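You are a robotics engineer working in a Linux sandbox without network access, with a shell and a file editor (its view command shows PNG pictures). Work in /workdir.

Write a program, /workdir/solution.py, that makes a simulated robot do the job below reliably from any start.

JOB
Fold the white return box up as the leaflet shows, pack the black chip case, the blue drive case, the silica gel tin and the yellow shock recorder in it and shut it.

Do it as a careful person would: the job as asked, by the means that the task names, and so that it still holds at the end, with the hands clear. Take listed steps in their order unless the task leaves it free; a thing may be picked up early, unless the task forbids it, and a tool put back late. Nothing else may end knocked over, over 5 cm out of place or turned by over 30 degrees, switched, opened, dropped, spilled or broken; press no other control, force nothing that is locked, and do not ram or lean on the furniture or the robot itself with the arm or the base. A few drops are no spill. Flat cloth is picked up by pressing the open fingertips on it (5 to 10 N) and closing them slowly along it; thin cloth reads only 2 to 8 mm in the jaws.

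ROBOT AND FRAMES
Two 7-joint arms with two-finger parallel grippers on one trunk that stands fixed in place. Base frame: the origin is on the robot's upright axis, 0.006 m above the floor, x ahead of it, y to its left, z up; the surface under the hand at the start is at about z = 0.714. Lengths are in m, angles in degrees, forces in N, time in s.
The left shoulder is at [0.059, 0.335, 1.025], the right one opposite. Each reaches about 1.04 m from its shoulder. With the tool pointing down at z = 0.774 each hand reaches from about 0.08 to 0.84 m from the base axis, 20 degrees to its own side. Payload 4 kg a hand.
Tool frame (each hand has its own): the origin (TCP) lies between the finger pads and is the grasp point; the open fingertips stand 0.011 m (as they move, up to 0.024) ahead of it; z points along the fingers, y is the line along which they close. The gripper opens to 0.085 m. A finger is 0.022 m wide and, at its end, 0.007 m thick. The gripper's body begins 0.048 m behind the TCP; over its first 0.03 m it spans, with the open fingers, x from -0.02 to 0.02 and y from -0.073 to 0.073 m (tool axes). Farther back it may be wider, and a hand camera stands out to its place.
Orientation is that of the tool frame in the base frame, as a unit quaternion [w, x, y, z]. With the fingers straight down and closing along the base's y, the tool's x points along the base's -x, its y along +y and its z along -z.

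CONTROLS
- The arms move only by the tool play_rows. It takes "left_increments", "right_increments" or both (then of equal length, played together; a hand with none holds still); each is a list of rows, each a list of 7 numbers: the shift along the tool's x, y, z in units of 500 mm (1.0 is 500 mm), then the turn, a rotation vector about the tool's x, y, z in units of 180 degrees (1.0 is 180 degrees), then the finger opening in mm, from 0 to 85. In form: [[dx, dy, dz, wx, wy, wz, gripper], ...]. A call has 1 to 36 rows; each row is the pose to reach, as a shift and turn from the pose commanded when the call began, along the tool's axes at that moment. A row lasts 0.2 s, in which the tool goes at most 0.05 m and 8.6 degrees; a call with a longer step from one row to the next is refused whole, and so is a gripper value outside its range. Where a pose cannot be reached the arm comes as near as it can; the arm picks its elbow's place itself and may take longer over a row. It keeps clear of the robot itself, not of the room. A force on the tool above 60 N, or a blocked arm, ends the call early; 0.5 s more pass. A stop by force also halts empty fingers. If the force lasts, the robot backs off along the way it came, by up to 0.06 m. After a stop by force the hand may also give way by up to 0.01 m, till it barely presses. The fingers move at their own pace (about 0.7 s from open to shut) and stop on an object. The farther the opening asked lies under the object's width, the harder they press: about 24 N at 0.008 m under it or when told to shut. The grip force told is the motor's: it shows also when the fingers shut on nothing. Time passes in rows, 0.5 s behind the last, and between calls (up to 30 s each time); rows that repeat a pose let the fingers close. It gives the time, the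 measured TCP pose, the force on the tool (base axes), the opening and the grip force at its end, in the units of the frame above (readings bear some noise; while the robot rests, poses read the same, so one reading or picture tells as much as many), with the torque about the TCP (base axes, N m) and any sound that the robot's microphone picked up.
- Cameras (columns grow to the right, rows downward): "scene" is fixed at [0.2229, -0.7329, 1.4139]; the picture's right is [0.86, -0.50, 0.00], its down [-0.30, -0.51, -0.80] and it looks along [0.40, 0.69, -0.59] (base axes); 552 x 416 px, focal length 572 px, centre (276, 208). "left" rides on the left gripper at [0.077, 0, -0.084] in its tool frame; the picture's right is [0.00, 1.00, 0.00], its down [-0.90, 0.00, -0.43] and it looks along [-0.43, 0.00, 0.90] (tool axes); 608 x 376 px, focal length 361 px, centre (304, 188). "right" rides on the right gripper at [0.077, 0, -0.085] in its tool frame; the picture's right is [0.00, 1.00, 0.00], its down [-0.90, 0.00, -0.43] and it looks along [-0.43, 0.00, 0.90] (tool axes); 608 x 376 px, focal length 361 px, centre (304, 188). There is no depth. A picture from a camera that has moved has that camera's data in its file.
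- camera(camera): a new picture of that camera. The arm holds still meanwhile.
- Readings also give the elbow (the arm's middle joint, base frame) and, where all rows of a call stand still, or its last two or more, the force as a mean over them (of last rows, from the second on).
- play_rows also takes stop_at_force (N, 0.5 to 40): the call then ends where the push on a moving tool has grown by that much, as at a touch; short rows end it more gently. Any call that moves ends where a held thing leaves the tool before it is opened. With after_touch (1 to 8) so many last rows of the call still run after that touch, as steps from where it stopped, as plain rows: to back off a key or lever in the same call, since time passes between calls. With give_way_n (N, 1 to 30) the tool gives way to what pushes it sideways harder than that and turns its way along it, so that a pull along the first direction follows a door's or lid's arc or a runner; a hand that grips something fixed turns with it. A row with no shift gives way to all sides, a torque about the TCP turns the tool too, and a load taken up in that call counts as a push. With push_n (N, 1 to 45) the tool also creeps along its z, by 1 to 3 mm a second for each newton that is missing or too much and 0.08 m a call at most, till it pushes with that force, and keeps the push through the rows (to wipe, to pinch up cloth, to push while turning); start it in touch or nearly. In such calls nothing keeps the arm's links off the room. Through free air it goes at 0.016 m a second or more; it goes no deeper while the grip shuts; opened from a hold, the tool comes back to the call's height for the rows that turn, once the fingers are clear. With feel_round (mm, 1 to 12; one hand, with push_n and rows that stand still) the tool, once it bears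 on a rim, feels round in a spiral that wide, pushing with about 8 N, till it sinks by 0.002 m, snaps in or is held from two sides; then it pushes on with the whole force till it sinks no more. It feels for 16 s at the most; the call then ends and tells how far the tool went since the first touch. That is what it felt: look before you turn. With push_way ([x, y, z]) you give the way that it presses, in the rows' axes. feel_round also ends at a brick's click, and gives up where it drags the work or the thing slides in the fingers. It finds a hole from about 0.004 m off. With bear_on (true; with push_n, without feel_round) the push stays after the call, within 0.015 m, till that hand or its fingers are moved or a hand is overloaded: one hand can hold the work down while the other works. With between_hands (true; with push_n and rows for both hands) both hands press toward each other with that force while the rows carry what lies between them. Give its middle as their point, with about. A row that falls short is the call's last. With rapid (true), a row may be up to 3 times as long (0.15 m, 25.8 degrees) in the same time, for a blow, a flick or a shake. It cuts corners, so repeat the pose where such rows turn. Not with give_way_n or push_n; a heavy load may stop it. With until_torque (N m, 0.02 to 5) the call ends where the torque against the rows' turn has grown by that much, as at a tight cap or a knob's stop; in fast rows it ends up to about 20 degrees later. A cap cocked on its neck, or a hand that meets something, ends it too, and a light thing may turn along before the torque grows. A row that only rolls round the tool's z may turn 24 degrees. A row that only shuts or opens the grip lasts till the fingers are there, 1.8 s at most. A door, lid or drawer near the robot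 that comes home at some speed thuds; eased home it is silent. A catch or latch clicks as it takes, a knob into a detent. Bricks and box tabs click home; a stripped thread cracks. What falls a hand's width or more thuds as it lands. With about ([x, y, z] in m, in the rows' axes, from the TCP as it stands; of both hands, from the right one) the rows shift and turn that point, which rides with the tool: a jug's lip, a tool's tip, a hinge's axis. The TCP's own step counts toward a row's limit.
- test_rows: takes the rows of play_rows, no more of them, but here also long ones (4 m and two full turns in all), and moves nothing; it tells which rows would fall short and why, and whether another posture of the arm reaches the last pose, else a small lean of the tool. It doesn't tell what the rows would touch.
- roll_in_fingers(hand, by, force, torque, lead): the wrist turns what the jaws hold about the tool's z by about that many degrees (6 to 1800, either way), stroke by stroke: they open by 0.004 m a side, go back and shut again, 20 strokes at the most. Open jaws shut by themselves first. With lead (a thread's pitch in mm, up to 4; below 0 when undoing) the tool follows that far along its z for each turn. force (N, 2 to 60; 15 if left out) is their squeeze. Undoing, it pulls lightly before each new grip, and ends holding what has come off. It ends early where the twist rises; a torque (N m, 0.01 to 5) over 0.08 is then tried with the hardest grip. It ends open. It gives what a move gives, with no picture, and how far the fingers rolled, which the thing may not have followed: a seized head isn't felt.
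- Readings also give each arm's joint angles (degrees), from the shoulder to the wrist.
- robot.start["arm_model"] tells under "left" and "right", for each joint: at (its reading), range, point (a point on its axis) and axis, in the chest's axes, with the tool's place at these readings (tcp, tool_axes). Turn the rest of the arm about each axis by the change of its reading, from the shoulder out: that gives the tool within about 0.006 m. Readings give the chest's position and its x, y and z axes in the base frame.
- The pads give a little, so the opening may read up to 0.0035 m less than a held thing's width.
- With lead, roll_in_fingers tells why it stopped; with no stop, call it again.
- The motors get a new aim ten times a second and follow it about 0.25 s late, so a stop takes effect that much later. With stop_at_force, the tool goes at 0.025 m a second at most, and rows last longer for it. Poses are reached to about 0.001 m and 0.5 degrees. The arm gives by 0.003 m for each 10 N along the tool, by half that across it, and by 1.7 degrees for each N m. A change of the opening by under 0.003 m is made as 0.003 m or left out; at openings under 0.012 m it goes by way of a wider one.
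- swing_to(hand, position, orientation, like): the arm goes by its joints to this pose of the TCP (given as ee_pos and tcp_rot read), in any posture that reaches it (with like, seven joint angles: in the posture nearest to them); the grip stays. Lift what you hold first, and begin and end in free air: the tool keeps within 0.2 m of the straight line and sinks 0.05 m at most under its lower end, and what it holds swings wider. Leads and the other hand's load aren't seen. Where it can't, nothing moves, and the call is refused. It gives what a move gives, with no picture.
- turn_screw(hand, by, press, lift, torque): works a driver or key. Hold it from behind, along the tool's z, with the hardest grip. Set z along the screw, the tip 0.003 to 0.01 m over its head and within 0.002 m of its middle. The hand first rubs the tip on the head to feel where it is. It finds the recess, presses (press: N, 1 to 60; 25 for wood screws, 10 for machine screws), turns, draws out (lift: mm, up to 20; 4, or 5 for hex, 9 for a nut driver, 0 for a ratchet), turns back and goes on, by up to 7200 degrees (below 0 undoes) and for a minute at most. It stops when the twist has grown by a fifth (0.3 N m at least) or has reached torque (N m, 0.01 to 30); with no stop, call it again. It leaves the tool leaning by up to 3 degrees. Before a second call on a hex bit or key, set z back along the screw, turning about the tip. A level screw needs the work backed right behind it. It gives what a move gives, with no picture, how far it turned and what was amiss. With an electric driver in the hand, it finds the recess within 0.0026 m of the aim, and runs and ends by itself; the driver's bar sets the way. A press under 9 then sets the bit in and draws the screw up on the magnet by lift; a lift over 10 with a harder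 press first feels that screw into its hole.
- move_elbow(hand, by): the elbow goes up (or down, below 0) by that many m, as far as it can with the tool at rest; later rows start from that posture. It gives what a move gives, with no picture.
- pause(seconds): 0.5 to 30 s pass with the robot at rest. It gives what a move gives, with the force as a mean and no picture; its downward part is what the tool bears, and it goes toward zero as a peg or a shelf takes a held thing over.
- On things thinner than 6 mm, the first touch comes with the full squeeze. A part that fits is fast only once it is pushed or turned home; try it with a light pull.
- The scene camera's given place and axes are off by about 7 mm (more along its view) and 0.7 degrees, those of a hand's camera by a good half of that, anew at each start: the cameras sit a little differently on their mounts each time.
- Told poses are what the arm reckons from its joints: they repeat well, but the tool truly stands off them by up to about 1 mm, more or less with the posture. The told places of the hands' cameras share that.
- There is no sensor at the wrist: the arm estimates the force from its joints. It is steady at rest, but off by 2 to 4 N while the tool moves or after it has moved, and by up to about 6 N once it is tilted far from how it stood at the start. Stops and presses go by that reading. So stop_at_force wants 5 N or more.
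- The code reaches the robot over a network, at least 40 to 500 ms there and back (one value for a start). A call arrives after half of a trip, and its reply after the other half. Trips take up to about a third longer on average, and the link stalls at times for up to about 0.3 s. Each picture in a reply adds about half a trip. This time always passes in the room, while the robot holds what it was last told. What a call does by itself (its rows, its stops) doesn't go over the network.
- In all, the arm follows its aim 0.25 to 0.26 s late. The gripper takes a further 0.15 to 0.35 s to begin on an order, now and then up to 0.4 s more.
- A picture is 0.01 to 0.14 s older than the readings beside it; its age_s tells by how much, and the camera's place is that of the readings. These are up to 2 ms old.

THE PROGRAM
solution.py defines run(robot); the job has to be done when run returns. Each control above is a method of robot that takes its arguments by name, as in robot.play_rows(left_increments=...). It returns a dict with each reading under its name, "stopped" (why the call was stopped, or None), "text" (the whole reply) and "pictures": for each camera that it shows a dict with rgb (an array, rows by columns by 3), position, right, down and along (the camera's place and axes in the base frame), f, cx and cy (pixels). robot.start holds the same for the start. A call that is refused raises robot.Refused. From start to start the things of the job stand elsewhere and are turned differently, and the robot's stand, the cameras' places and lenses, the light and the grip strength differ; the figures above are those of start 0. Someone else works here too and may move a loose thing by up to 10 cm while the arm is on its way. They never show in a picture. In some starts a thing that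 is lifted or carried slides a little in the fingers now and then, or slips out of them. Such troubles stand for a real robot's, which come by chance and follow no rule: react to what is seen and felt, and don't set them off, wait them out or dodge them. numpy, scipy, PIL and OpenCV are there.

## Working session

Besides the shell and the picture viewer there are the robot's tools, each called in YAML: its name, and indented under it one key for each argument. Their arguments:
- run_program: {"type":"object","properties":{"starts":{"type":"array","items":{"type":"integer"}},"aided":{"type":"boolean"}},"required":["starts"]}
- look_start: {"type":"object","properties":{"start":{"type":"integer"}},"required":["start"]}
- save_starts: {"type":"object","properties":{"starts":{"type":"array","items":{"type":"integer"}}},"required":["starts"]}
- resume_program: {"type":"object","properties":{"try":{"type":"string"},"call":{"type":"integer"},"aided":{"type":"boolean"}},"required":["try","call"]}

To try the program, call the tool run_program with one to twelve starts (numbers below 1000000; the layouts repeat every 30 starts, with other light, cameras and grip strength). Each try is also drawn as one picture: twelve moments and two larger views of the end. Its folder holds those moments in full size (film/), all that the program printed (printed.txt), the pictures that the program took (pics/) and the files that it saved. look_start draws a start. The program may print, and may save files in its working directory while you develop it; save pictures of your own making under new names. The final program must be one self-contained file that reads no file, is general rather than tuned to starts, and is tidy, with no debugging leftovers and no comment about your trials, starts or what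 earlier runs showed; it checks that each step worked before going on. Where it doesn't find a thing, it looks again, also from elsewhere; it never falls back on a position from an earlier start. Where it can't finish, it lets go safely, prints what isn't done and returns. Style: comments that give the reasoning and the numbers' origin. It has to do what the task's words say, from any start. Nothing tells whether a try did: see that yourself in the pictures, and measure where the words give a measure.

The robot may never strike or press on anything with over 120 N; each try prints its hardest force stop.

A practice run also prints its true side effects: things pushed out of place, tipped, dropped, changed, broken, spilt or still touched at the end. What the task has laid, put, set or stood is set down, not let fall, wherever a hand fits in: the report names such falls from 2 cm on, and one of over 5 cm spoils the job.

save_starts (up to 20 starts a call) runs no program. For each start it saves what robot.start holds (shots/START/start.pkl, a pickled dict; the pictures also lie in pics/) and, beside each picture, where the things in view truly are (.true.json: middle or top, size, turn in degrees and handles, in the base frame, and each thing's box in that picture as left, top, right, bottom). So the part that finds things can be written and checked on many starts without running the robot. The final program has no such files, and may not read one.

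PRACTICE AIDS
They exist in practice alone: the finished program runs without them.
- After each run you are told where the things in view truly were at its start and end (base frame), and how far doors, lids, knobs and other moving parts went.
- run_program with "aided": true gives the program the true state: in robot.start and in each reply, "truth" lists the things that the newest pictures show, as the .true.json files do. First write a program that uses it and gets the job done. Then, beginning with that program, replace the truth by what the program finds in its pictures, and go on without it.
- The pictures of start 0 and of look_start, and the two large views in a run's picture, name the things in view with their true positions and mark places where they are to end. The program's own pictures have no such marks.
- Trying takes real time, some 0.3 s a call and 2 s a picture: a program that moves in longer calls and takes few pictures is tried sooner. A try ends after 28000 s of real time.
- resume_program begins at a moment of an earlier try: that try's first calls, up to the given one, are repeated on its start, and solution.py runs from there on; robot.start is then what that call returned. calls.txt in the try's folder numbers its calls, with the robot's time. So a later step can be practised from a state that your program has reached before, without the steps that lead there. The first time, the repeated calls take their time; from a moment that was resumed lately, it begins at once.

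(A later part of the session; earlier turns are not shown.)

View /workdir/runs/079_start202/film.png

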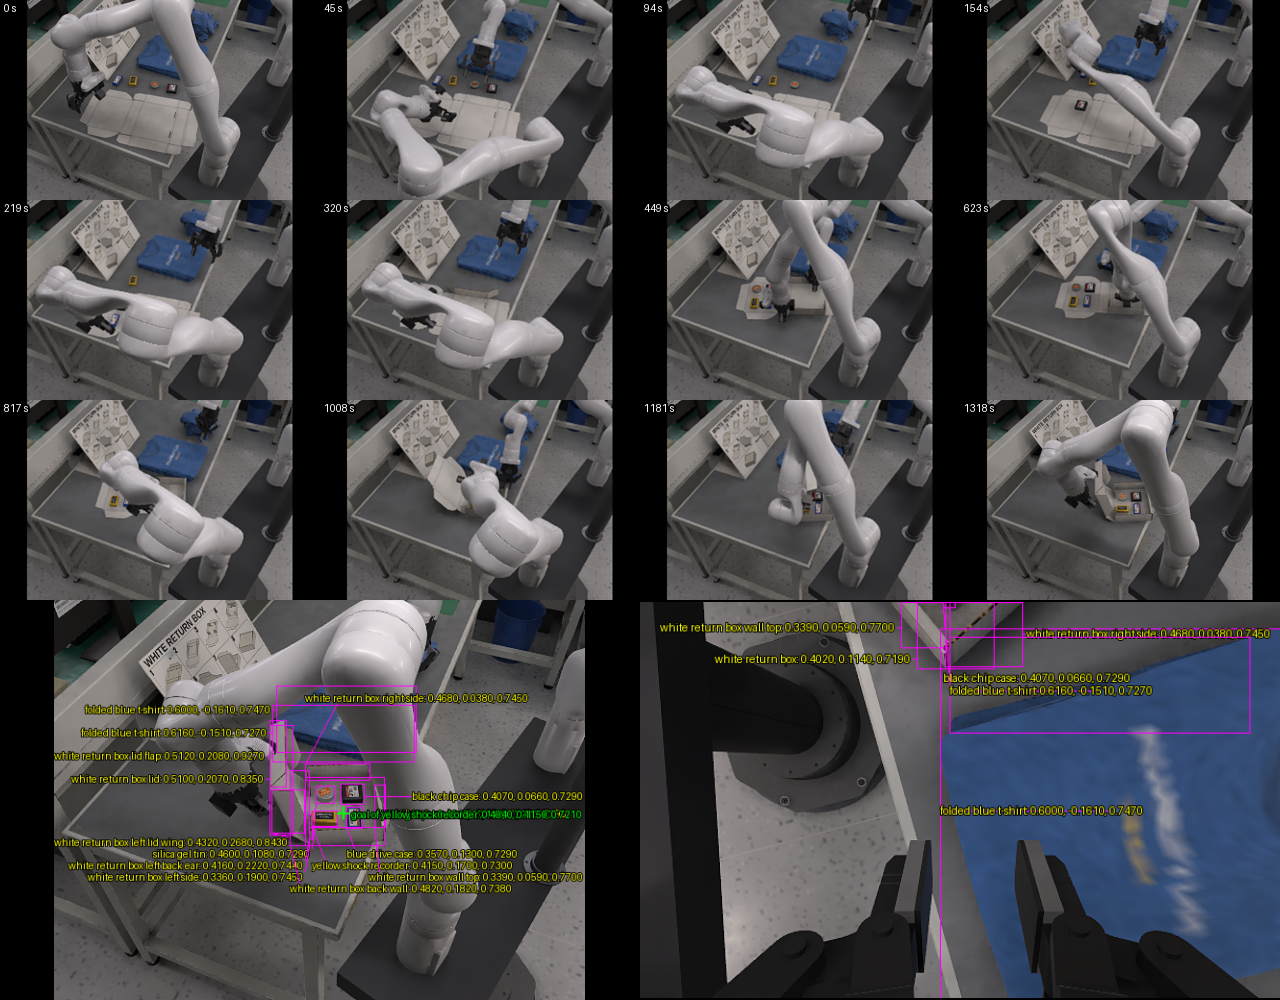

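```bash
cd /workdir && cat src/h_lid.py src/z_run.py
```

```text
# -------------------------------------------------------------------- the lid

UPRIGHT = vec(72, 18)   # back wall and lid while the wings are bent
LEANING = vec(48, 12)   # and while the flap is bent
SPRUNG_BACK = {'back wall': 42, 'lid': 10}
TUCKED, FLUSH = 76, 87  # the lid's angles from which on the flap is inside, and the lid level
LID_AT_REST = {'back wall': (0, 80), 'lid': (0, 20)}
# How the right hand holds the front wall: the side that its camera is on, and its lean.
FOR_SLIDING = [(Y, 20), (-Y, 20), (Y, 0), (-Y, 0)]
CLEAR_OF_LID = [(-Y, 38), (-Y, 28)]


def on_lid(wall, lid, distance, y=0, inward=0):
    """A point on the lid, or that far off it, with the back wall and the lid at these angles."""
    return (vec(HALF_X, y, CARD / 2) + BACK_WALL * arc(X, wall) + distance * arc(X, wall + lid)
            + inward * arc(X, wall + lid + 90))


def lid_angles(box):
    return vec(box['back wall'], box['lid'])


def pinch(bench, hand, thickness):
    """Shuts the jaws on card of that thickness."""
    bench.arms.grip(hand, 0)
    if not -2.2 < bench.arms.at[hand].grip - thickness < 5:
        raise Failed(f'the {hand} jaws have missed the card')


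def let_off(bench, hand):
    bench.arms.grip(hand, 26)
    bench.arms.move({hand: [backed(bench.arms.aim[hand], 60)]}, 25)


def front_grip(box, camera, lean):
    return opened(box.pose(vec(-EAR_X, -68, 36), tool(camera, -lean * Y)), 36)


def grip_front(bench, stances):
    """The right jaws take the front wall, in the first of the stances that they can."""
    grips = [front_grip(bench.box, *stance) for stance in stances]
    _, grip = bench.approach('right', [[[backed(grip, 70)], [grip]] for grip in grips])
    bench.arms.move({'right': grip}, 18)
    pinch(bench, 'right', 10)


def take_tray(bench, stances):
    """Unless the right jaws have the front wall already, looks where it is and takes it."""
    if not bench.arms.holds('right'):
        bench.park('left')
        bench.look('right', vec(0, -20, 0), vec(-30, -20, 300), LID_AT_REST)
        grip_front(bench, stances)


def slide_tray(bench, wrists):
    """Slides the tray by its front wall to where the wrists can get to these points of the box frame."""
    box, grip = bench.box, bench.arms.aim['right']
    tip, R = box.to_box(tip_of(grip)), box.R.T @ grip.R
    wrists = {**wrists, 'right': wrists.get('right', []) + [box.to_box(wrist_of(grip))]}
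    places = box.place + grid(steps(-180, 180, 15), steps(-180, 180, 15), steps(-66, 42, 6))
    # Outside 5 to 25 degrees the hands' last joints come near their ends.
    costs = bench.cost_of_places(places, wrists, 20) + excess(abs(places[:, 2] - 15) - 10) / 2
    for place in places[np.argsort(costs)[:200:10]]:
        way = [box.but(dict(zip(('x', 'y', 'yaw'), box.place + t * (place - box.place))))
               for t in np.linspace(0, 1, 16)]
        path = [between.pose(tip, R) for between in way]
        if bench.arms.can('right', path):
            bench.arms.move({'right': path}, 10)
            bench.box = way[-1]
            break
    if not bench.arms.holds('right'):
        raise Failed('the tray has slipped out of the jaws')


def look_at_lid(bench, *also):
    bench.look('left', vec(90, 30, 40), vec(-90, 110, 330), LID_AT_REST, *({name: (0, 110)} for name in also))


def raise_lid(bench):
    """Tips the tray so that a finger gets under the lid, and holds the back wall upright for 10 s."""
    def tipped(angle, press=0):
        edge, R = box.to_base((-88, 0, 0)), turn(box.R @ Y, -angle)
        return Pose(edge + R @ (grip.tcp - edge) - press * Z, R @ grip.R, 0)

    def plans():
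        # The finger bears on the left wing, so near its crease that this doesn't bend.
        lift = [on_lid(a, 0, np.interp(a, [20, 90], [88, 110]), np.interp(a, [20, 70], [122, 112]),
                       np.interp(a, [20, 90], [-25, -8.5])) for a in steps(24, 90, 6)]
        lift += [on_lid(90, a, 110, 112, -8.5) for a in steps(7, 28, 7)]
        ease = [on_lid(a, (a - 50) * 0.7, 110, np.interp(a, [62, 86], [135, 114]), -12) for a in steps(86, 62, 4)]
        for lean in (0, -12, -24):
            yield [[box.pose(point, tool(-Y, 30 * Y + lean * X)) for point in path] for path in (
                [(225, 168, 12)], [(225, 130, 12)], [(225, 122, 25)], lift, ease + [ease[-1] + vec(10, 70, 0)])]

    arms = bench.arms
    bench.parts.clear()
    take_tray(bench, FOR_SLIDING)
    slide_tray(bench, {'left': [(225, 297, 301), (45, 280, 450)]})
    look_at_lid(bench)
    box, grip = bench.box, arms.aim['right']
    if box['back wall'] > 30:
        return
    _, under, take, lift, ease = bench.approach('left', plans())
    arms.move({'right': [tipped(a) for a in steps(2, 10, 2)]})
    arms.move({'left': under}, 15)
    arms.move({'left': take, 'right': [tipped(0, 7)]}, 3)
    arms.move({'left': lift})
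    arms.wait(10)
    arms.move({'left': ease})
    arms.move({'right': [grip]}, 4)
    box.update(SPRUNG_BACK)
    look_at_lid(bench)
    bench.expect('back wall', 30, 70)


def wing_grip(box, hand, angle, grip=0, lid=UPRIGHT, distance=127, beyond=32):
    """The hand over a wing at that angle, leaning out along it so as to clear the flap."""
    side = SIDE[hand] * Y
    R = turn(Y, (90 - sum(lid)) * sin(angle)) @ turn(Z, SIDE[hand] * angle)
    return opened(box.pose(on_lid(*lid, distance) + WING_Y * side + beyond * R @ side,
                           R @ tool(-side, 25 * side)), grip)


def flap_grip(box, angle, grip=0, lid=UPRIGHT):
    """The hand over the flap at that angle, its fingertips 10 mm from the crease."""
    along = sum(lid) + angle
    return opened(box.pose(on_lid(*lid, LID, 35) + 10 * arc(X, along), tool(-Y, (90 - along) * X)), grip)


def over_wing(box, hand):
    return wing_grip(box, hand, box[hand + ' wing'], 50, distance=170, beyond=70)


def over_flap(box):
    return backed(flap_grip(box, box['flap'], 60), 65)


def wrists_at_lid(box):
    """The outermost places of the wrists, in the box frame, from bending the wings to shutting the lid."""
    poses = {hand: [wing_grip(box, hand, a) for a in steps(0, 156, 26)] for hand in HANDS}
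    poses['left'] += [wing_grip(box, 'left', 0, lid=lid_angles(box)), over_flap(box),
                      flap_grip(box, 109, lid=LEANING), backing(box, 92)]
    poses['right'] += [over_wing(box, 'right'), front_grip(box, *CLEAR_OF_LID[0]), tucking(box, on_flap(68, 63), 30)]
    return {hand: [box.to_box(wrist_of(pose)) for pose in poses[hand]] for hand in HANDS}


def stand_lid(bench):
    """The left jaws take the left wing and stand the lid upright by it.

    A flat wing leans too far back to be pinched, so the rear pad pushes it upright first.
    """
    arms, box = bench.arms, bench.box
    wing, rest, shares = box['left wing'], lid_angles(box), np.linspace(0, 1, 10)
    flat = wing < 40
    grip, distance = (70, 108) if flat else (50, 127)
    start = [wing_grip(box, 'left', wing, grip, rest, distance, beyond) for beyond in (90, 32)]
    stand = [wing_grip(box, 'left', wing, 0, rest + t * (UPRIGHT - rest), distance) for t in shares]
    upright = wing_grip(box, 'left', wing)
    bench.approach('left', [[start, stand, [wing_grip(box, 'left', a) for a in steps(wing, 156, 7)]]])
    arms.move({'left': start}, 20)
    if flat:
        arms.move({'left': [opened(shifted(pose, -7 * box.R @ X), 70 - 56 * t)
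                            for pose, t in zip(stand + [upright], [*shares, 1])]})
        arms.move({'left': [upright]}, 3)
    else:
        pinch(bench, 'left', CARD)
        arms.move({'left': stand})
    pinch(bench, 'left', CARD)
    box['back wall'], box['lid'] = UPRIGHT


def bend_wings_and_flap(bench):
    """Stands the lid upright, and bends each wing and then the flap in the jaws."""
    def roll(hand, first, last):
        return [wing_grip(box, hand, a) for a in np.linspace(first, last, 13)]

    def leave_wing(hand):
        """Creases have some 8 degrees of friction: let go from the bent side, a wing stays square."""
        arms.grip(hand, 24)
        arms.move({hand: [wing_grip(box, hand, 100, 24, distance=160, beyond=75)]})
        box[hand + ' wing'] = 91

    arms, again = bench.arms, not bench.arms.holds('right')
    if again:
        bench.box.update(SPRUNG_BACK)
    take_tray(bench, FOR_SLIDING)
    slide_tray(bench, wrists_at_lid(bench.box))
    look_at_lid(bench, *('left wing', 'right wing', 'flap') * again)
    stand_lid(bench)
    let_off(bench, 'right')
    box = bench.box
    _, straddle, _ = bench.approach('right', [[
        [over_wing(box, 'right')], [wing_grip(box, 'right', box['right wing'], 50)],
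        roll('right', box['right wing'], 156)]])
    arms.move({'right': straddle}, 20)
    pinch(bench, 'right', CARD)
    # Past 70 degrees the hands would meet, so they go on in turn.
    arms.move({hand: roll(hand, box[hand + ' wing'], 70) for hand in HANDS})
    for hand, back in (('right', 70), ('left', 100)):
        arms.move({hand: roll(hand, 70, 156)})
        arms.wait(15)
        arms.move({hand: roll(hand, 156, back)})
    leave_wing('left')

    flap = box['flap']
    _, straddle = bench.approach('left', [[[over_flap(box)], [flap_grip(box, flap, 60)]]])
    arms.move({'left': straddle}, 20)
    pinch(bench, 'left', CARD)
    arms.move({'right': roll('right', 70, 100)})
    leave_wing('right')
    bench.look('right', vec(-20, -20, 30), vec(-80, -70, 300))
    grip_front(bench, CLEAR_OF_LID)
    # With the lid leaning back, the hand can bend the flap that far and still point downward.
    box = bench.box
    arms.move({'left': [flap_grip(box, flap + t * (60 - flap), lid=UPRIGHT + t * (LEANING - UPRIGHT))
                        for t in np.linspace(0.1, 1, 12)]
               + [flap_grip(box, a, lid=LEANING) for a in steps(67, 109, 7)]})
    arms.wait(10)
    arms.move({'left': [flap_grip(box, a, lid=LEANING) for a in steps(102, 63, 7)]})
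    let_off(bench, 'left')
    box.update({'back wall': 46, 'lid': 11, 'flap': 63})
    look_at_lid(bench, 'flap')
    bench.expect('flap', 50, 100)


def lower_lid(bench):
    """The left finger swings the lid forward, till the flap hangs just over the front wall."""
    def behind(wall, lid, gap=0, y=78):
        return bench.box.pose(on_lid(wall, lid, 60, y, -8.5 - gap), tool(-Y, 45 * Y))

    arms, rest = bench.arms, lid_angles(bench.box)
    arms.move({'right': [shifted(arms.aim['right'], -6 * Z)]}, 3)
    _, push = bench.approach('left', [[
        [behind(*rest, 22, 150)],
        [behind(*(rest + t * ((90, 25) - rest)), excess(22 - 44 * t)) for t in np.linspace(0, 1, 10)]
        + [behind(90, a) for a in steps(30, 45, 5)]]])
    arms.move({'left': push})
    let_off(bench, 'right')
    arms.move({'left': [behind(90, a) for a in steps(45, 66, 5)]})
    bench.box.update({'back wall': 90, 'lid': 62})
    bench.look('right', vec(-30, -20, 50), vec(-110, -130, 250), {'lid': (40, 85)})
    arms.move({'left': [behind(90, 70)]}, 4)


def look_at_top(bench):
    """How far the lid is shut.  It isn't, whatever the fit says, while it leaves parts in view."""
    bench.park('left')
    bench.look('right', vec(20, 0, 50), vec(-50, -90, 310), {'back wall': (28, 88), 'lid': (0, 96)})
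    if bench.box['lid'] > TUCKED and len(bench.note_parts([bench.picture('right')])) > 1:
        raise Failed('the lid is not made out')
    return bench.box['lid']


def press_lid(bench):
    """Presses a lid whose flap is tucked in down to 4 mm under the walls' tops."""
    above, down = bench.approach('right', [[[bench.box.pose(vec(-50, 0, z), tool(camera)) for z in (110, 50)]]
                                           for camera in (-Y, Y)])[0]
    bench.arms.move({'right': [down]}, 5)
    bench.arms.wait(15)
    bench.arms.move({'right': [above]}, 8)


def on_flap(lid, flap):
    """A point on the flap's outer face, 24 mm from its crease, with the back wall upright."""
    return on_lid(90, lid, LID) + 24 * arc(X, 90 + lid + flap) + CARD / 2 * arc(X, lid + flap)


def tucking(box, point, lean):
    """The right hand, half open, with its front fingertip at the point."""
    return box.pose(point, tool(-Y, -lean * X), 50, 25)


def backing(box, x, z=44):
    """The shut left fingers behind the back wall."""
    return box.pose(vec(x + FINGER_THICKNESS, 0, z), tool(-Y, 25 * Y))


def tuck_flap(bench):
    """Tucks the flap in behind the front wall and presses the lid down flush.

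    One right fingertip bends the flap in and draws it down, while the left
    hand backs the box.  Then the right hand rocks about that fingertip, so
    that the other one comes down on the lid.
    """
    arms, box = bench.arms, bench.box
    # Lid, flap, and how far each hand aims past its place to make up for the arms' give.
    stages = ((69, 72, 1), (70, 82, 2), (71, 92, 3), (71, 100, 4), (75, 100, 4), (79, 100, 4), (80.5, 98, 4))
    _, touch, tuck = bench.approach('right', [[
        [tucking(box, on_flap(67, 63) + 50 * Z, 30)], [tucking(box, on_flap(68, 63), 30)],
        [tucking(box, on_flap(lid, flap) + give * X, 30) for lid, flap, give in stages]]])
    back = [backing(box, 92 - give) for *_, give in stages]
    arms.move({'right': touch}, 10)
    arms.move({'left': [shifted(arms.aim['left'], box.R @ vec(5, 0, 25))]}, 8)
    arms.move({'left': [backing(box, 110, 100), backing(box, 110)]})
    arms.move({'left': [backing(box, 92)]}, 5)
    arms.move({'right': tuck[:4], 'left': back[:4]}, 3)
    arms.move({'right': tuck[4:], 'left': back[4:]}, 3)
    rocks = ((22, 4), (16, 2), (10, 0), (5, -2), (0, -4), (-4, -4))
    pivot = vec(on_flap(80.5, 98)[0], 0, 57)
    arms.move({'right': [tucking(box, pivot + give * X, lean) for lean, give in rocks],
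               'left': [backing(box, 92 - excess(give)) for _, give in rocks]}, 3)
    arms.wait(5)
    arms.move({'right': [shifted(arms.aim['right'], 25 * Z)], 'left': [backing(box, 110)]}, 5)
    box.update({'back wall': 89, 'lid': 91, 'flap': 88})


def shut_lid(bench):
    if not bench.arms.holds('right') and look_at_top(bench) < TUCKED:
        grip_front(bench, CLEAR_OF_LID)
    if bench.arms.holds('right'):
        lower_lid(bench)
        tuck_flap(bench)
    elif bench.box['lid'] < FLUSH:
        press_lid(bench)
    if look_at_top(bench) < FLUSH:
        raise Failed('the lid has not stayed shut')


# -------------------------------------------------------------------- the job

ATTEMPTS = 4
# The leaflet's order, with the packing before the lid comes up.  Each step starts from a
# fresh look or a firm grip and checks its own result, so it can be tried again as it is.
STEPS = [
    ('finding the flat box', find_blank),
    ('folding the right side', fold_side, 'right'),
    ('folding the left side', fold_side, 'left'),
    ('folding the left ears', fold_ears, 'left'),
    ('folding the right ears', fold_ears, 'right'),
    ('raising the front wall', raise_front),
    ('locking the front wall', lock_front),
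    *((f'packing the {name}', pack, name) for name in PARTS),
    ('raising the back wall and the lid', raise_lid),
    ('folding the wings and the flap', bend_wings_and_flap),
    ('shutting the lid', shut_lid),
]


def let_go(bench):
    """Takes all push off the hands, opens them if they grip, and draws them back."""
    arms, bench.holder = bench.arms, None
    arms.move({hand: [opened(arms.at[hand], arms.aim[hand].grip)] for hand in HANDS}, 5)
    for hand in HANDS:
        if 1.5 < arms.at[hand].grip < 24 or arms.holds(hand):
            arms.grip(hand, min(arms.at[hand].grip + 20, OPEN))
        if bench.box and bench.box.gap([arms.at[hand]]) < 40:
            arms.move({hand: [backed(arms.aim[hand], 60)]}, 15)
    if bench.box:
        for hand in HANDS:
            bench.park(hand)


def attempt(bench, step, *details):
    """Runs the step and tells whether it worked."""
    try:
        step(bench, *details)
        return True
    except (Failed, bench.robot.Refused) as trouble:
        print('Trouble:', trouble)
        return False


def work(bench, todo):
    """Goes through the steps, letting go of everything after each failed attempt."""
    for k, (name, *step) in enumerate(todo):
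        for _ in range(ATTEMPTS):
            if attempt(bench, *step):
                break
            attempt(bench, let_go)
        else:
            print('Not done:', ', '.join(name for name, *_ in todo[k:]))
            return
    print('The box is folded, packed and shut.')


def run(robot):
    work(Bench(robot), STEPS)
```

```bash
cd /workdir && cat src/f_tray.py | sed -n 40,420p
```

```text
def plan_shift(bench):
    """The shift that puts the floor on the table and within reach, and the parts that lie in its way.

    A part is in the way if the blank would push it, or leave less than 18 mm for a fingertip.
    """
    wrists = {'left': [(130, 150, 350), (0, 215, 330), (-120, 168, 345)],
              'right': [(60, -220, 335), (70, -140, 335), (-100, -215, 320), (-240, 0, 330)]}
    shifts = grid(steps(-144, 144, 8), steps(-144, 144, 8), [0])
    places = bench.box.place + shifts
    costs = bench.cost_of_places(places, wrists, -12) + 6 * shifts.any(1)
    # The right hand reaches that far only by leaning, and works better upright.
    upright = placed([(130, -150, 350), (140, -70, 350), (0, -215, 330)], places) + bench.box['z'] * Z
    costs += excess(np.linalg.norm(upright - SHOULDER['right'], axis=2).max(1) - 700) / 2
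    for name, edge in EDGES.items():
        if bench.box[name] < 20:
            spots = edge.at(0) + np.outer([-40, 0, 40], np.cross(edge.outward, Z))
            costs += 30 * bench.table.brink(placed(spots, places)).min(1)
    card = np.concatenate([bench.box.but(dict.fromkeys(CREASES, 0)).rim()[::6, 0],
                           bench.box.to_base(grid([-30, 30], [-35, 35], [0]))])
    in_way = {name: np.any([bench.gap_to_parts(card + share * shifts[:, None], [name]).min(1) < 18 * share
                            for share in steps(0.2, 1, 0.2)], 0)
              for name in bench.parts if not bench.lies_on(name, 'lid')}
    best = np.argmin(costs + 15 * sum(in_way.values()))
    return shifts[best], [name for name, blocked in in_way.items() if blocked[best]]


def shift_blank(bench):
    """Where the blank lies badly, clears its way and slides it under one finger."""
    shift, in_way = plan_shift(bench)
    for _ in PARTS:
        if in_way:
            set_aside(bench, *in_way)
            shift, in_way = plan_shift(bench)
    if in_way:
        raise Failed(f'the {in_way[0]} is in the way')
    if shift.any():
        bench.hold('left', 40 * X, bench.box.R.T @ unit(shift))
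        arms = bench.arms
        before, pressed = tip_of(arms.at['left']), arms.aim['left']
        arms.move({'left': [shifted(pressed, 8 * Z), shifted(pressed, shift + 8 * Z)]}, 10)
        slid = level(tip_of(arms.at['left']) - before)
        bench.parts.update({name: sighting._replace(at=sighting.at + slid)
                            for name, sighting in bench.parts.items() if bench.lies_on(name, 'lid')})
        bench.box['x'], bench.box['y'], _ = bench.box.origin + slid
        bench.release()


# ------------------------------------------------------------ walls and ears

def pad_press(angle):
    """How far a pad aims into an edge that it lifts: the flatter the card, the more friction it needs."""
    return np.interp(angle, [20, 60, 90], [17, 7, 0])


class Edge:
    """The free edge of a panel with a level crease, worked with the pad of one open finger."""

    GRIP = 30

    def __init__(self, crease, outward, width):
        self.crease, self.outward, self.width = crease + CARD / 2 * Z, outward, width

    def at(self, angle, beyond=0):
        return self.crease + (self.width + beyond) * arc(self.outward, angle)

    def catch(self):
        """The fingertip slides along the table until its pad presses on the edge with about 20 N."""
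        return [level(self.at(0, beyond)) + z * Z for beyond, z in ((6, -2), (-20, -2), (-20, 0))]

    def scoop(self, lift):
        """Friction lifts the edge; let go, it stays some 8 degrees up and a fingertip fits under it."""
        up = [self.at(a, -20) for a in [*steps(3, lift, 7), lift, lift, lift, lift]]
        down = [self.at(35, -3), self.at(22, 3), self.at(15, 8)]
        return up + down + [level(self.at(0, beyond)) - Z for beyond in (8, -17)]

    def behind(self, angle):
        """The fingertip's place when the pad has pushed the edge round to this angle."""
        return (self.at(angle) - 10 * arc(self.outward, max(angle, 90))
                - self.outward * pad_press(angle))

    def plans(self, bench, hand, paths):
        """The paths at those spots along the edge where the finger has room on the table."""
        def crowding(shift):
            finger = self.at(0, 15) + np.outer(shift + vec(-11, 0, 11), along)
            return (excess(16 - bench.gap_to_parts(bench.box.to_base(finger)).min())
                    + 10 * bench.table.brink(bench.box.to_base(self.at(0) + shift * along)))

        along = np.cross(self.outward, Z)
        along *= np.sign(along @ bench.toward_shoulder(hand, self.at(0)))
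        ways = grid([0, 20, -20, 40, -40, 60, -60], [0, 10, 20, 30, -15], [-1, 1])
        for shift, lean, camera in sorted(ways, key=lambda w: 4 * crowding(w[0]) + abs(w[0]) / 8 + abs(w[1])):
            R = turn(np.cross(Z, along), lean) @ tool(camera * along, 10 * self.outward)
            aside = np.sign(R[:, 1] @ self.outward) * self.GRIP / 2
            yield [[bench.box.pose(point + shift * along + dip(R) * Z, R, self.GRIP, aside) for point in path]
                   for path in paths]


EDGES = {'left side': Edge(HALF_Y * Y, Y, WALL), 'right side': Edge(-HALF_Y * Y, -Y, WALL),
         'front wall': Edge(-(HALF_X + WALL + WALL_TOP / 2) * X, -X, INNER_WALL + WALL_TOP / 2)}


def come_down(bench, hand, plans):
    """Like approach, but it makes sure that the fingers have not come down on something."""
    free = bench.arms.force[hand][2]
    plan = bench.approach(hand, plans)
    if bench.arms.force[hand][2] - free > 9:
        raise Failed(f'something is under the {hand} hand')
    return plan


def look_at_half(bench, hand):
    view = bench.look(hand, vec(0, 130 * SIDE[hand], 0), vec(0, 20 * SIDE[hand], 300), {hand + ' side': (0, 112)},
                      {hand + ' front ear': (-50, 110)}, {hand + ' back ear': (-50, 110)})
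    bench.note_parts([view])


def fold_side(bench, hand):
    """Bends one side wall to 165 degrees for 10 s, from where it springs back to upright."""
    name, outward, arms = hand + ' side', SIDE[hand] * Y, bench.arms
    edge = EDGES[name]
    shift_blank(bench)
    bench.hold(OTHER[hand], -32 * outward, outward)
    look_at_half(bench, hand)
    angle = bench.box[name]
    beside = edge.at(angle) + 7 * outward + (8 if angle < 20 else -10) * Z
    _, scoop, bend, ease = come_down(bench, hand, edge.plans(bench, hand, [
        [beside], edge.catch() + edge.scoop(55) if angle < 20 else [],
        [edge.behind(a) for a in steps(max(angle, 14), 165, 8)],
        [edge.behind(a) for a in steps(165, 66, 17)] + [edge.at(66, 20)]]))
    arms.move({hand: scoop}, 5)
    arms.move({hand: bend}, 10)
    arms.wait(10)
    arms.move({hand: ease})
    bench.box[name] = 92
    look_at_half(bench, hand)
    bench.expect(name, 86, 112)


def bend_ear(bench, hand, end, angle, seconds):
    """Sweeps an ear inward with a shut fingertip, low down so as to spare the side's crease."""
    def outer(a):
        return vec(j * sin(a), k * cos(a), 0)

    def spot(R, a, gap=0):
        # A finger that leans over the ear meets its top edge, 35 mm higher, first.
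        thickness = 11 * abs(outer(a) @ R[:, :2]).sum() + excess(35 * outer(a) @ R[:, 2] / -R[2, 2])
        return (vec(j * EAR_X, k * HALF_Y, 14) + np.interp(a, [30, 120], [50, 42]) * outer(a + 90)
                + (CARD / 2 + gap + thickness) * outer(a))

    def plans():
        # Up to 45 degrees, a push on the top edge would wedge the ear's foot against the card below.
        way = bench.toward_shoulder(hand, vec(j * 130, k * 100, 0))
        for a in (0, 45):
            way = unit(way + excess(-way @ outer(a)) * outer(a))
        for lean in (0, 10, 20, 30):
            for camera in (X, -X):
                R = tool(camera, lean * way + 3 * outer(20))
                yield [[bench.box.pose(point, R) for point in path] for path in (
                    [spot(R, start, 8)], [spot(R, a) for a in steps(start, angle, 14)],
                    [spot(R, a) for a in steps(angle, 70, 20)] + [spot(R, 70) + 55 * Z])]

    name, k, j = f'{hand} {end} ear', SIDE[hand], 1 if end == 'back' else -1
    start = bench.box[name]
    _, bend, ease = come_down(bench, hand, plans())
    bench.arms.move({hand: bend})
    bench.arms.wait(seconds)
    bench.arms.move({hand: ease})
    bench.box[name] = 92


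def straighten_side(bench, hand):
    """Bending its ears leaves a side leaning out by some 6 degrees: pushes it back upright."""
    def plans():
        for lean in (0, -12, -24):
            for camera in (X, -X):
                poses = [bench.box.pose(vec(0, SIDE[hand] * y, 35), tool(camera, lean * X)) for y in (132, 109)]
                yield [poses[:1], poses[1:] * 3 + poses[:1]]

    bench.arms.move({hand: bench.approach(hand, plans())[1]}, 6)


def fold_ears(bench, hand):
    """Folds both ears of one side in, just past square so that they don't push the walls out."""
    shift_blank(bench)
    if bench.holder != OTHER[hand]:
        bench.hold(OTHER[hand], -32 * SIDE[hand] * Y, 0 * Y)
        look_at_half(bench, hand)
    for end, angle in (('front', 161), ('back', 165)):
        now = bench.box[f'{hand} {end} ear']
        if now < 88:
            bend_ear(bench, hand, end, angle, 5 if now < 60 else 15)
    straighten_side(bench, hand)
    look_at_half(bench, hand)
    bench.expect(hand + ' front ear', 80, 105)
    bench.expect(hand + ' back ear', 88, 108)


def leaf_angle(box):
    return box['wall top'] + box['inner wall']


def inner_wall(wall, fold, distance, y=0):
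    """A point on the front wall's inner leaf, with the wall and the leaf at these angles."""
    return (vec(-HALF_X, y, CARD / 2) + (WALL + WALL_TOP / 2) * arc(-X, wall)
            + distance * arc(-X, wall + fold))


def look_at_front(bench):
    """Looks at the front wall and tells whether it is raised; let go upright, it sinks back to some 55 degrees.

    That is judged by the slope of wall and leaf together, which a picture shows better than either's angle.
    """
    view = bench.look('right', vec(-30, -20, 0), vec(-40, -130, 290),
                      {'front wall': (0, 96), 'inner wall': (-10, 100)})
    bench.note_parts([view])
    return bench.box['front wall'] + leaf_angle(bench.box) / 2 > 42


def raise_front(bench):
    """Lifts the front wall by the edge of its inner leaf and holds it upright for 8 s."""
    def behind(wall, fold):
        return (inner_wall(wall, fold, edge.width) - 13 * arc(-X, max(wall + fold, 90))
                + X * pad_press(wall + fold))

    arms, edge = bench.arms, EDGES['front wall']
    shift_blank(bench)
    bench.hold('left', vec(40, 10, 0), -X)
    if look_at_front(bench):
        return
    free_edge = inner_wall(bench.box['front wall'], leaf_angle(bench.box), edge.width)
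    flat = free_edge[2] < 18
    angles = [(0, f) for f in steps(20, 50, 6)] + [(a, np.interp(a, [40, 90], [50, 36])) for a in steps(6, 90, 6)]
    _, scoop, lift, ease = come_down(bench, 'right', edge.plans(bench, 'right', [
        [edge.at(0, 7) + 8 * Z if flat else free_edge - vec(7, 0, 10)], edge.catch() + edge.scoop(65) if flat else [],
        [behind(*pair) for pair in angles if inner_wall(*pair, edge.width)[2] > free_edge[2]],
        [behind(a, np.interp(a, [40, 85], [20, 35])) for a in steps(85, 40, 8)] + [vec(-155, 0, 115)]]))
    arms.move({'right': scoop}, 5)
    arms.move({'right': lift}, 11)
    arms.wait(8)
    arms.move({'right': ease})
    bench.box.update({'front wall': 51, 'wall top': 7, 'inner wall': 10})
    if not look_at_front(bench):
        raise Failed('the front wall has not stayed up')


def at_front(hand, leans=(0, -8, 8)):
    """Ways (y, tool axes) for a hand to stand over the front wall beside the other one."""
    side = SIDE[hand] * Y
    for lean in leans:
        yield 55 * side[1], tool(side, 12 * side + lean * X)
        yield 45 * side[1], tool(-side, 30 * side + lean * X)


def roll_front(bench):
    """The right fingertips roll the inner leaf over the ears and down inside.

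    A stage is the wall's angle, the leaf's angle and how far along the leaf they press.
    """
    def plans():
        points = [inner_wall(*stage) for stage in stages]
        for y, R in at_front('right', leans):
            yield [[box.pose(point + y * Y, R, 0, FINGER_THICKNESS * np.sign(R[0, 1]))
                    for point in [points[0] + vec(-20, 0, 45)] + points]]

    box = bench.box
    rising = steps(min(box['front wall'] - 6, 40), 88, 6)
    if leaf_angle(box) < 70:
        # A short push close behind the top strip starts its outer crease, which would otherwise
        # leave all the bending to the inner one.  Pushed at its far end, the leaf bends both alike.
        leans = 0, -8, 8
        stages = [(a, np.interp(a, [40, 88], [20, 35]), np.interp(a, [64, 88], [36, 19])) for a in rising]
        stages += [(88, f, 17) for f in steps(45, 95, 10)] + [(88, 70, 22), (88, 60, 32)]
        stages += [(88, f, np.interp(f, [60, 110], [41, 45])) for f in steps(60, 126, 6)]
    else:
        # With the leaf bent already, they push the wall itself and keep it up by rubbing over
        # its top, tilted like a ski so as not to catch in the creases.
        leans = -14, -8, 0
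        stages = [(a, 0, -11) for a in rising] + [(88, 0, 3), (88, 62, 10)]
        stages += [(88, np.interp(d, [15, 27, 45], [88, 100, 126]), d) for d in steps(15, 45, 6)]
    bench.arms.move({'right': bench.approach('right', plans())[0]}, 12)
    if np.linalg.norm(bench.arms.at['right'].tcp - bench.arms.aim['right'].tcp) > 13:
        raise Failed('the inner leaf has not gone down')
    box.update({'front wall': 88, 'wall top': 70, 'inner wall': 68})


def squeeze_front(bench):
    """The left jaws straddle the wall and draw the inner leaf up to it.

    The outer pad first pushes the wall back to its place and then stays there.
    While the jaws are wide, their knuckles let in no more than 42 mm of the wall.
    """
    def plans():
        for y, R in at_front('left'):
            z = 15 + 2.7 * dip(R)
            stages = [(-118, 0, 85), (-88.5, 0, 66), (-88.5, 0, 52), (-88.5, 0, 40), (-88.5, 0, 28),
                      (-88.5, 4, 20), (-88.5, 8, 11)]
            yield [[bench.box.pose(vec(-75.5, y, height), R, OPEN) for height in (75, z)],
                   [bench.box.pose(vec(pad + grip / 2, y, z - lower), R, grip)
                    for pad, lower, grip in stages for _ in range(2)]]

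    down, squeeze = bench.approach('left', plans())
    bench.arms.move({'left': down}, 12)
    bench.arms.move({'left': squeeze}, 4)
    bench.arms.grip('left', 0)
    if not 7 < bench.arms.at['left'].grip < 26:
        raise Failed('the inner leaf has not come up to the wall')


def help_squeeze(bench):
    """Where the tabs drag on the floor, one pair of jaws is too weak: the right one joins in."""
    above, down = bench.approach('right', ([[bench.box.pose(vec(-82, y, z + dip(R)), R, 44) for z in (75, 8)]]
                                           for y, R in at_front('right')))[0]
    bench.arms.move({'right': [down]}, 12)
    for grip in (0, 0, 44):
        bench.arms.grip('right', grip)
    bench.arms.move({'right': [above]}, 15)


def press_tabs(bench):
    """Presses the inner leaf's tabs into the floor's slots.

    The slots are barely wider than the tabs, which stand over them while the left
    jaws are 9 to 11 mm apart.  Stiff card takes some 55 N, too near one hand's
    limit, so the right fingers bear on the wall's top and the left jaws drag the
    leaf down with another 25 N.  If the tabs miss, the jaws ease off and draw them up anew.
    """
    arms = bench.arms
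    above, on_top = bench.approach('right', (
        [[bench.box.pose(vec(-83, -55, z), tool(camera, vec(lean, -6, 0))) for z in (100, 57)]]
        for lean in (0, -8, 8) for camera in (X, -X, -Y)))[0]
    arms.move({'right': [shifted(on_top, 8 * Z)]}, 20)
    free = arms.force['right']
    arms.move({'right': [shifted(on_top, -6 * Z)]}, 3)
    for width, force in ((0, 42), (10, 44), (13, 28), (13, 42), (0, 49), (13, 35)):
        arms.bear('right', 15 * Z, free)
        for grip in (0, width):
            arms.grip('left', grip)
        arms.bear('right', force * Z, free)
        arms.grip('left', 0)
        arms.move({'left': [shifted(arms.aim['left'], -13 * Z)] * 3 + [arms.aim['left']]}, 3)
        for grip in (7, 11):
            arms.grip('left', grip)
        if arms.clicks >= 2:
            break
    arms.grip('left', arms.at['left'].grip + 19)
    arms.bear('right', 47 * Z, free)
    arms.move({'left': [backed(arms.aim['left'], 70)]}, 12)
    arms.move({'right': [shifted(on_top, 5 * Z), above]}, 8)
    if arms.clicks < 2:
        raise Failed('the tabs have not clicked')


def lock_front(bench):
    """Folds the inner leaf down over the ears and locks it; each of its two tabs clicks."""
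    if bench.arms.clicks < 2:
        if not bench.holder:
            bench.box.update({'front wall': 50, 'wall top': 40, 'inner wall': 45})
            look_at_front(bench)
            bench.hold('left', vec(40, 10, 0), -X)
        roll_front(bench)
        bench.release()
        squeeze_front(bench)
        if bench.arms.at['left'].grip > 12:
            help_squeeze(bench)
        press_tabs(bench)
    bench.locked = dict.fromkeys(('front wall', 'wall top', 'inner wall', 'left front ear', 'right front ear'), 90)
    bench.box.update(bench.locked)
    bench.park('right')
    bench.look('left', vec(0, 0, 0), vec(0, 40, 300))
```

```bash
cd /workdir && cat src/e_bench.py; ls runs | grep -E "start(22|52|82|112|142|172|202)$"; ls runs/079_start202; cat runs/079_start202/printed.txt
```

```text
# ------------------------------------------------- looking and getting about

class Bench:
    """What is known about the table, the box and the parts, and how the hands get about there."""

    def __init__(self, robot):
        self.robot, self.arms = robot, Arms(robot)
        self.mounts = self.box = self.table = self.holder = None
        self.parts, self.packed, self.locked = {}, {}, {}

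    def toward_shoulder(self, hand, point=0 * X):
        """The level direction from a point to the hand's shoulder, both in the box frame."""
        return unit(level(self.box.to_box(SHOULDER[hand]) - point))

    def route(self, hand, pose):
        """Up, across at the lowest height that clears the card, and down to the pose."""
        for height in self.box['z'] + steps(90, 330, 40):
            ends = [shifted(end, excess(height - tip_of(end)[2]) * Z) for end in (self.arms.aim[hand], pose)]
            across = crossing(hand, *ends, self.arms.joints[hand][-1])
            if self.box.gap(across) > 15:
                break
        return across + [pose]

    def approach(self, hand, plans):
        """Takes the hand to the start of the first plan that the arm can follow, and returns it.

        A plan is a list of paths.  An elbow that has drifted may rule them all
        out; then the arm takes a fresh posture high above the card and tries again.
        """
        plans = [plan for plan in plans if all(in_reach(hand, pose) for pose in sum(plan, []))]
        for afresh in (self.arms.is_twisted(hand), True):
            if afresh and plans:
                self.unwind(hand)
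            for plan in plans:
                route = self.route(hand, plan[0][0])
                if self.arms.can(hand, route + sum(plan, [])):
                    try:
                        self.arms.move({hand: route})
                    except OutOfReach:
                        break
                    self.arms.adopt(hand)
                    return plan
        raise Failed(f'the {hand} arm cannot get there')

    def unwind(self, hand):
        k, aim, height = SIDE[hand], self.arms.aim[hand], self.box.rim()[:, 0, 2].max() + 110
        self.arms.move({hand: [shifted(aim, excess(height - aim.tcp[2]) * Z)]})
        self.arms.swing(hand, Pose(vec(450, 300 * k, height + 60), tool(-k * Y, 20 * k * Y), aim.grip))

    def release(self):
        """Takes the holding finger off the floor, gently so that the card doesn't jump."""
        if self.holder:
            hand, self.holder = self.holder, None
            self.arms.move({hand: [opened(shifted(self.arms.at[hand], 8 * Z), 0)]}, 7)
            self.park(hand)

    def park(self, hand, *points):
        """Puts the hand on its own side of the box, 300 mm from the points where the other one will go."""
        k = SIDE[hand]
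        spots = [vec(x, self.box['y'] + k * y, self.box['z'] + 240)
                 for y in (260, 200, 330, 400, 470, 540) for x in (420, 500, 340)]
        spots.sort(key=lambda spot: max((excess(300 - np.linalg.norm(level(spot - point))) for point in points),
                                        default=0))
        self.approach(hand, ([[Pose(spot, tool(-k * Y, 20 * k * Y), self.arms.aim[hand].grip)]] for spot in spots[:6]))

    def hold(self, hand, spot, brace):
        """Pins the floor to the table with one shut hand.

        It presses with 40 N, and with 8 N toward `brace`, from where the other hand will push.
        """
        def plans():
            for lean in (0, -12, -24, 12):
                for camera in (-side, side):
                    R = tool(camera, 24 * side + lean * X)
                    poses = [self.box.pose(spot + (CARD + dip(R) + z) * Z, R) for z in (12, 0, -8)]
                    yield [poses[:1], poses[1:]]

        arms, side = self.arms, SIDE[hand] * Y
        if self.holder != OTHER[hand]:
            self.park(OTHER[hand])
        self.release()
        _, press = self.approach(hand, plans())
        free = arms.force[hand]
        arms.move({hand: press}, 6)
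        self.holder = hand
        arms.bear(hand, 38 * Z - 8 * self.box.R @ brace, free)
        self.box['z'] = tip_of(arms.at[hand])[2] - dip(press[0].R) - CARD + 0.6

    def picture(self, hand):
        return View(self.robot.camera(camera=hand)['pictures'][hand], hand, self.arms.at, self.mounts[hand])

    def view(self, hand, target, offset, rolls=(0, 30, -30, 60, 90, 135)):
        """A picture of the target from `offset` away (box frame), or from as near there as can be."""
        def plans():
            for way in (0, 60, 120, 200):
                eye = target + offset + way * home
                along = unit(target - eye)
                for roll in rolls:
                    side = turn(Z, roll * SIDE[hand]) @ (-SIDE[hand] * Y)
                    up = unit(side - along * (side @ along))
                    R = self.box.R @ np.column_stack([up, np.cross(along, up), along]) @ turn(Y, CAMERA_TILT)
                    pose = Pose(self.box.to_base(eye) - R @ CAMERA, R, OPEN)
                    if self.box.gap([pose]) > 20:
                        yield [[pose]]

        home = self.toward_shoulder(hand, target + offset)
        self.approach(hand, plans())
        return self.picture(hand)

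    def locate(self, views, *unsure):
        """Fits the box to the views, first near its known place and then within 110 mm of it.

        Each of `unsure` gives the ranges of creases that have moved and are searched together.
        """
        moved = [name for ranges in unsure for name in ranges]
        sure = [name for name in PANELS if not any(name in carried_by(crease) for crease in moved)]
        near, wide = [(15, 15, 4, 9, 2), (1.5, 5, 0.6, 5, 1.2)], [(110, 37, 30, 25, 4)]
        best, found = FOUND, None
        for searches, panels in ((near, PANELS), (wide + near, sure), (wide + near, PANELS)):
            box = self.box
            for span, count, swing, turns, blur in searches:
                around = grid(*[np.linspace(-span, span, count)] * 2, np.linspace(-swing, swing, turns))
                box = search_place(box, views, box.place + around, blur, panels)
            for ranges in unsure:
                box = search_angles(box, views, ranges, sum((carried_by(name, moved) for name in ranges), []))
            bent = {name: 5 if name in moved else 2 for name in CREASES
                    if abs(box[name]) > 5 and name not in self.locked}
            box = fit(box, views, {'x': 5, 'y': 5, 'yaw': 2, **bent})
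            if support(box, views) > best:
                best, found = support(box, views), box
            if best > SURE:
                break
        self.box = found or self.box
        return bool(found)

    def look(self, hand, target, offset, *unsure):
        """Looks at the box; where that fails, again from high over the whole of it."""
        first = self.view(hand, target, offset)
        if not (self.locate([first], *unsure)
                or self.locate([first, self.view(hand, 50 * X, vec(-40, 60 * SIDE[hand], 400))], *unsure)):
            raise Failed('the box is not found')
        return first

    def expect(self, name, low, high):
        if not low <= self.box[name] <= high:
            raise Failed(f'the {name} stands at {self.box[name]:.0f} degrees')

    def note_parts(self, views):
        """Notes where the parts are, and tells which ones the views show."""
        sightings = {name: find_part(part, views, self.box.origin + PART_HEIGHT * Z, 480)
                     for name, part in PARTS.items()}
        seen = {name: sighting for name, sighting in sightings.items() if sighting}
        self.parts.update(seen)
        return seen

    def lies_on(self, name, panel):
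        """Whether the part lies on that panel, which is flat on the table."""
        outline, at = PANELS[panel].outline, level(self.box.to_box(self.parts[name].at))
        return ((outline.min(0) <= at) & (at <= outline.max(0))).all()

    def gap_to_parts(self, points, names=PARTS):
        """How far the points lie, seen from above, from the nearest of these parts."""
        gaps = np.full(points.shape[:-1], 1000.0)
        for name, sighting in self.parts.items():
            if name in names:
                off = abs((points - sighting.at) @ turn(Z, sighting.yaw))[..., :2] - vec(*PARTS[name][:2]) / 2
                gaps = np.minimum(gaps, np.linalg.norm(excess(off), axis=-1) - excess(-off.max(-1)))
        return gaps

    def crowding(self, pose, but):
        """How near the hand comes to the card, the other parts and whatever else is on the table.

        The heights of those other things aren't known, so they count less higher up.
        """
        balls, radii = hand_balls(pose, with_body=True)
        heights, gaps = balls[:, 2] - radii - self.box['z'], self.gap_to_parts(balls, set(PARTS) - {but})
        return (excess(6 - self.box.gap([pose]))
                + excess(6 + radii - gaps)[heights < PART_HEIGHT + 6].max(initial=0)
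                + (excess(radii - self.table.clearance(balls)) * np.interp(heights, [30, 60], [1, 0.1])).max())

    def cost_of_places(self, places, wrists, overhang):
        """How badly each place (x, y, yaw) suits the box, counting the way there.

        `wrists` tells for each hand where in the box frame its wrist has to get to.
        """
        rim = self.box.to_box(self.box.rim()[::9, 0])
        cost = 0.1 * np.linalg.norm((places - self.box.place) * [1, 1, 2], axis=1)
        cost += 4 * excess(-overhang - self.table.margin(placed(PANELS['floor'].outline, places)).min(1))
        cost += 2 * excess(20 - self.table.short_of_board(placed(rim, places)).min(1))
        for share in (1 / 3, 2 / 3, 1):
            points = placed(rim, self.box.place + share * (places - self.box.place))
            cost += 10 * excess(15 * share - self.table.clearance(points).min(1))
        return cost + sum(strain(hand, placed(points, places) + self.box['z'] * Z).max(1)
                          for hand, points in wrists.items())


049_start22
067_start22
068_start22
079_start202
calls.txt
film
film.png
pics
printed.txt
solution.py
Trouble: the blue drive case is not where it should be
Trouble: the right back ear stands at 86 degrees
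Trouble: out of reach
Trouble: the right jaws have missed the card
Trouble: out of reach
Trouble: the left arm cannot get there
Not done: shutting the lid
```

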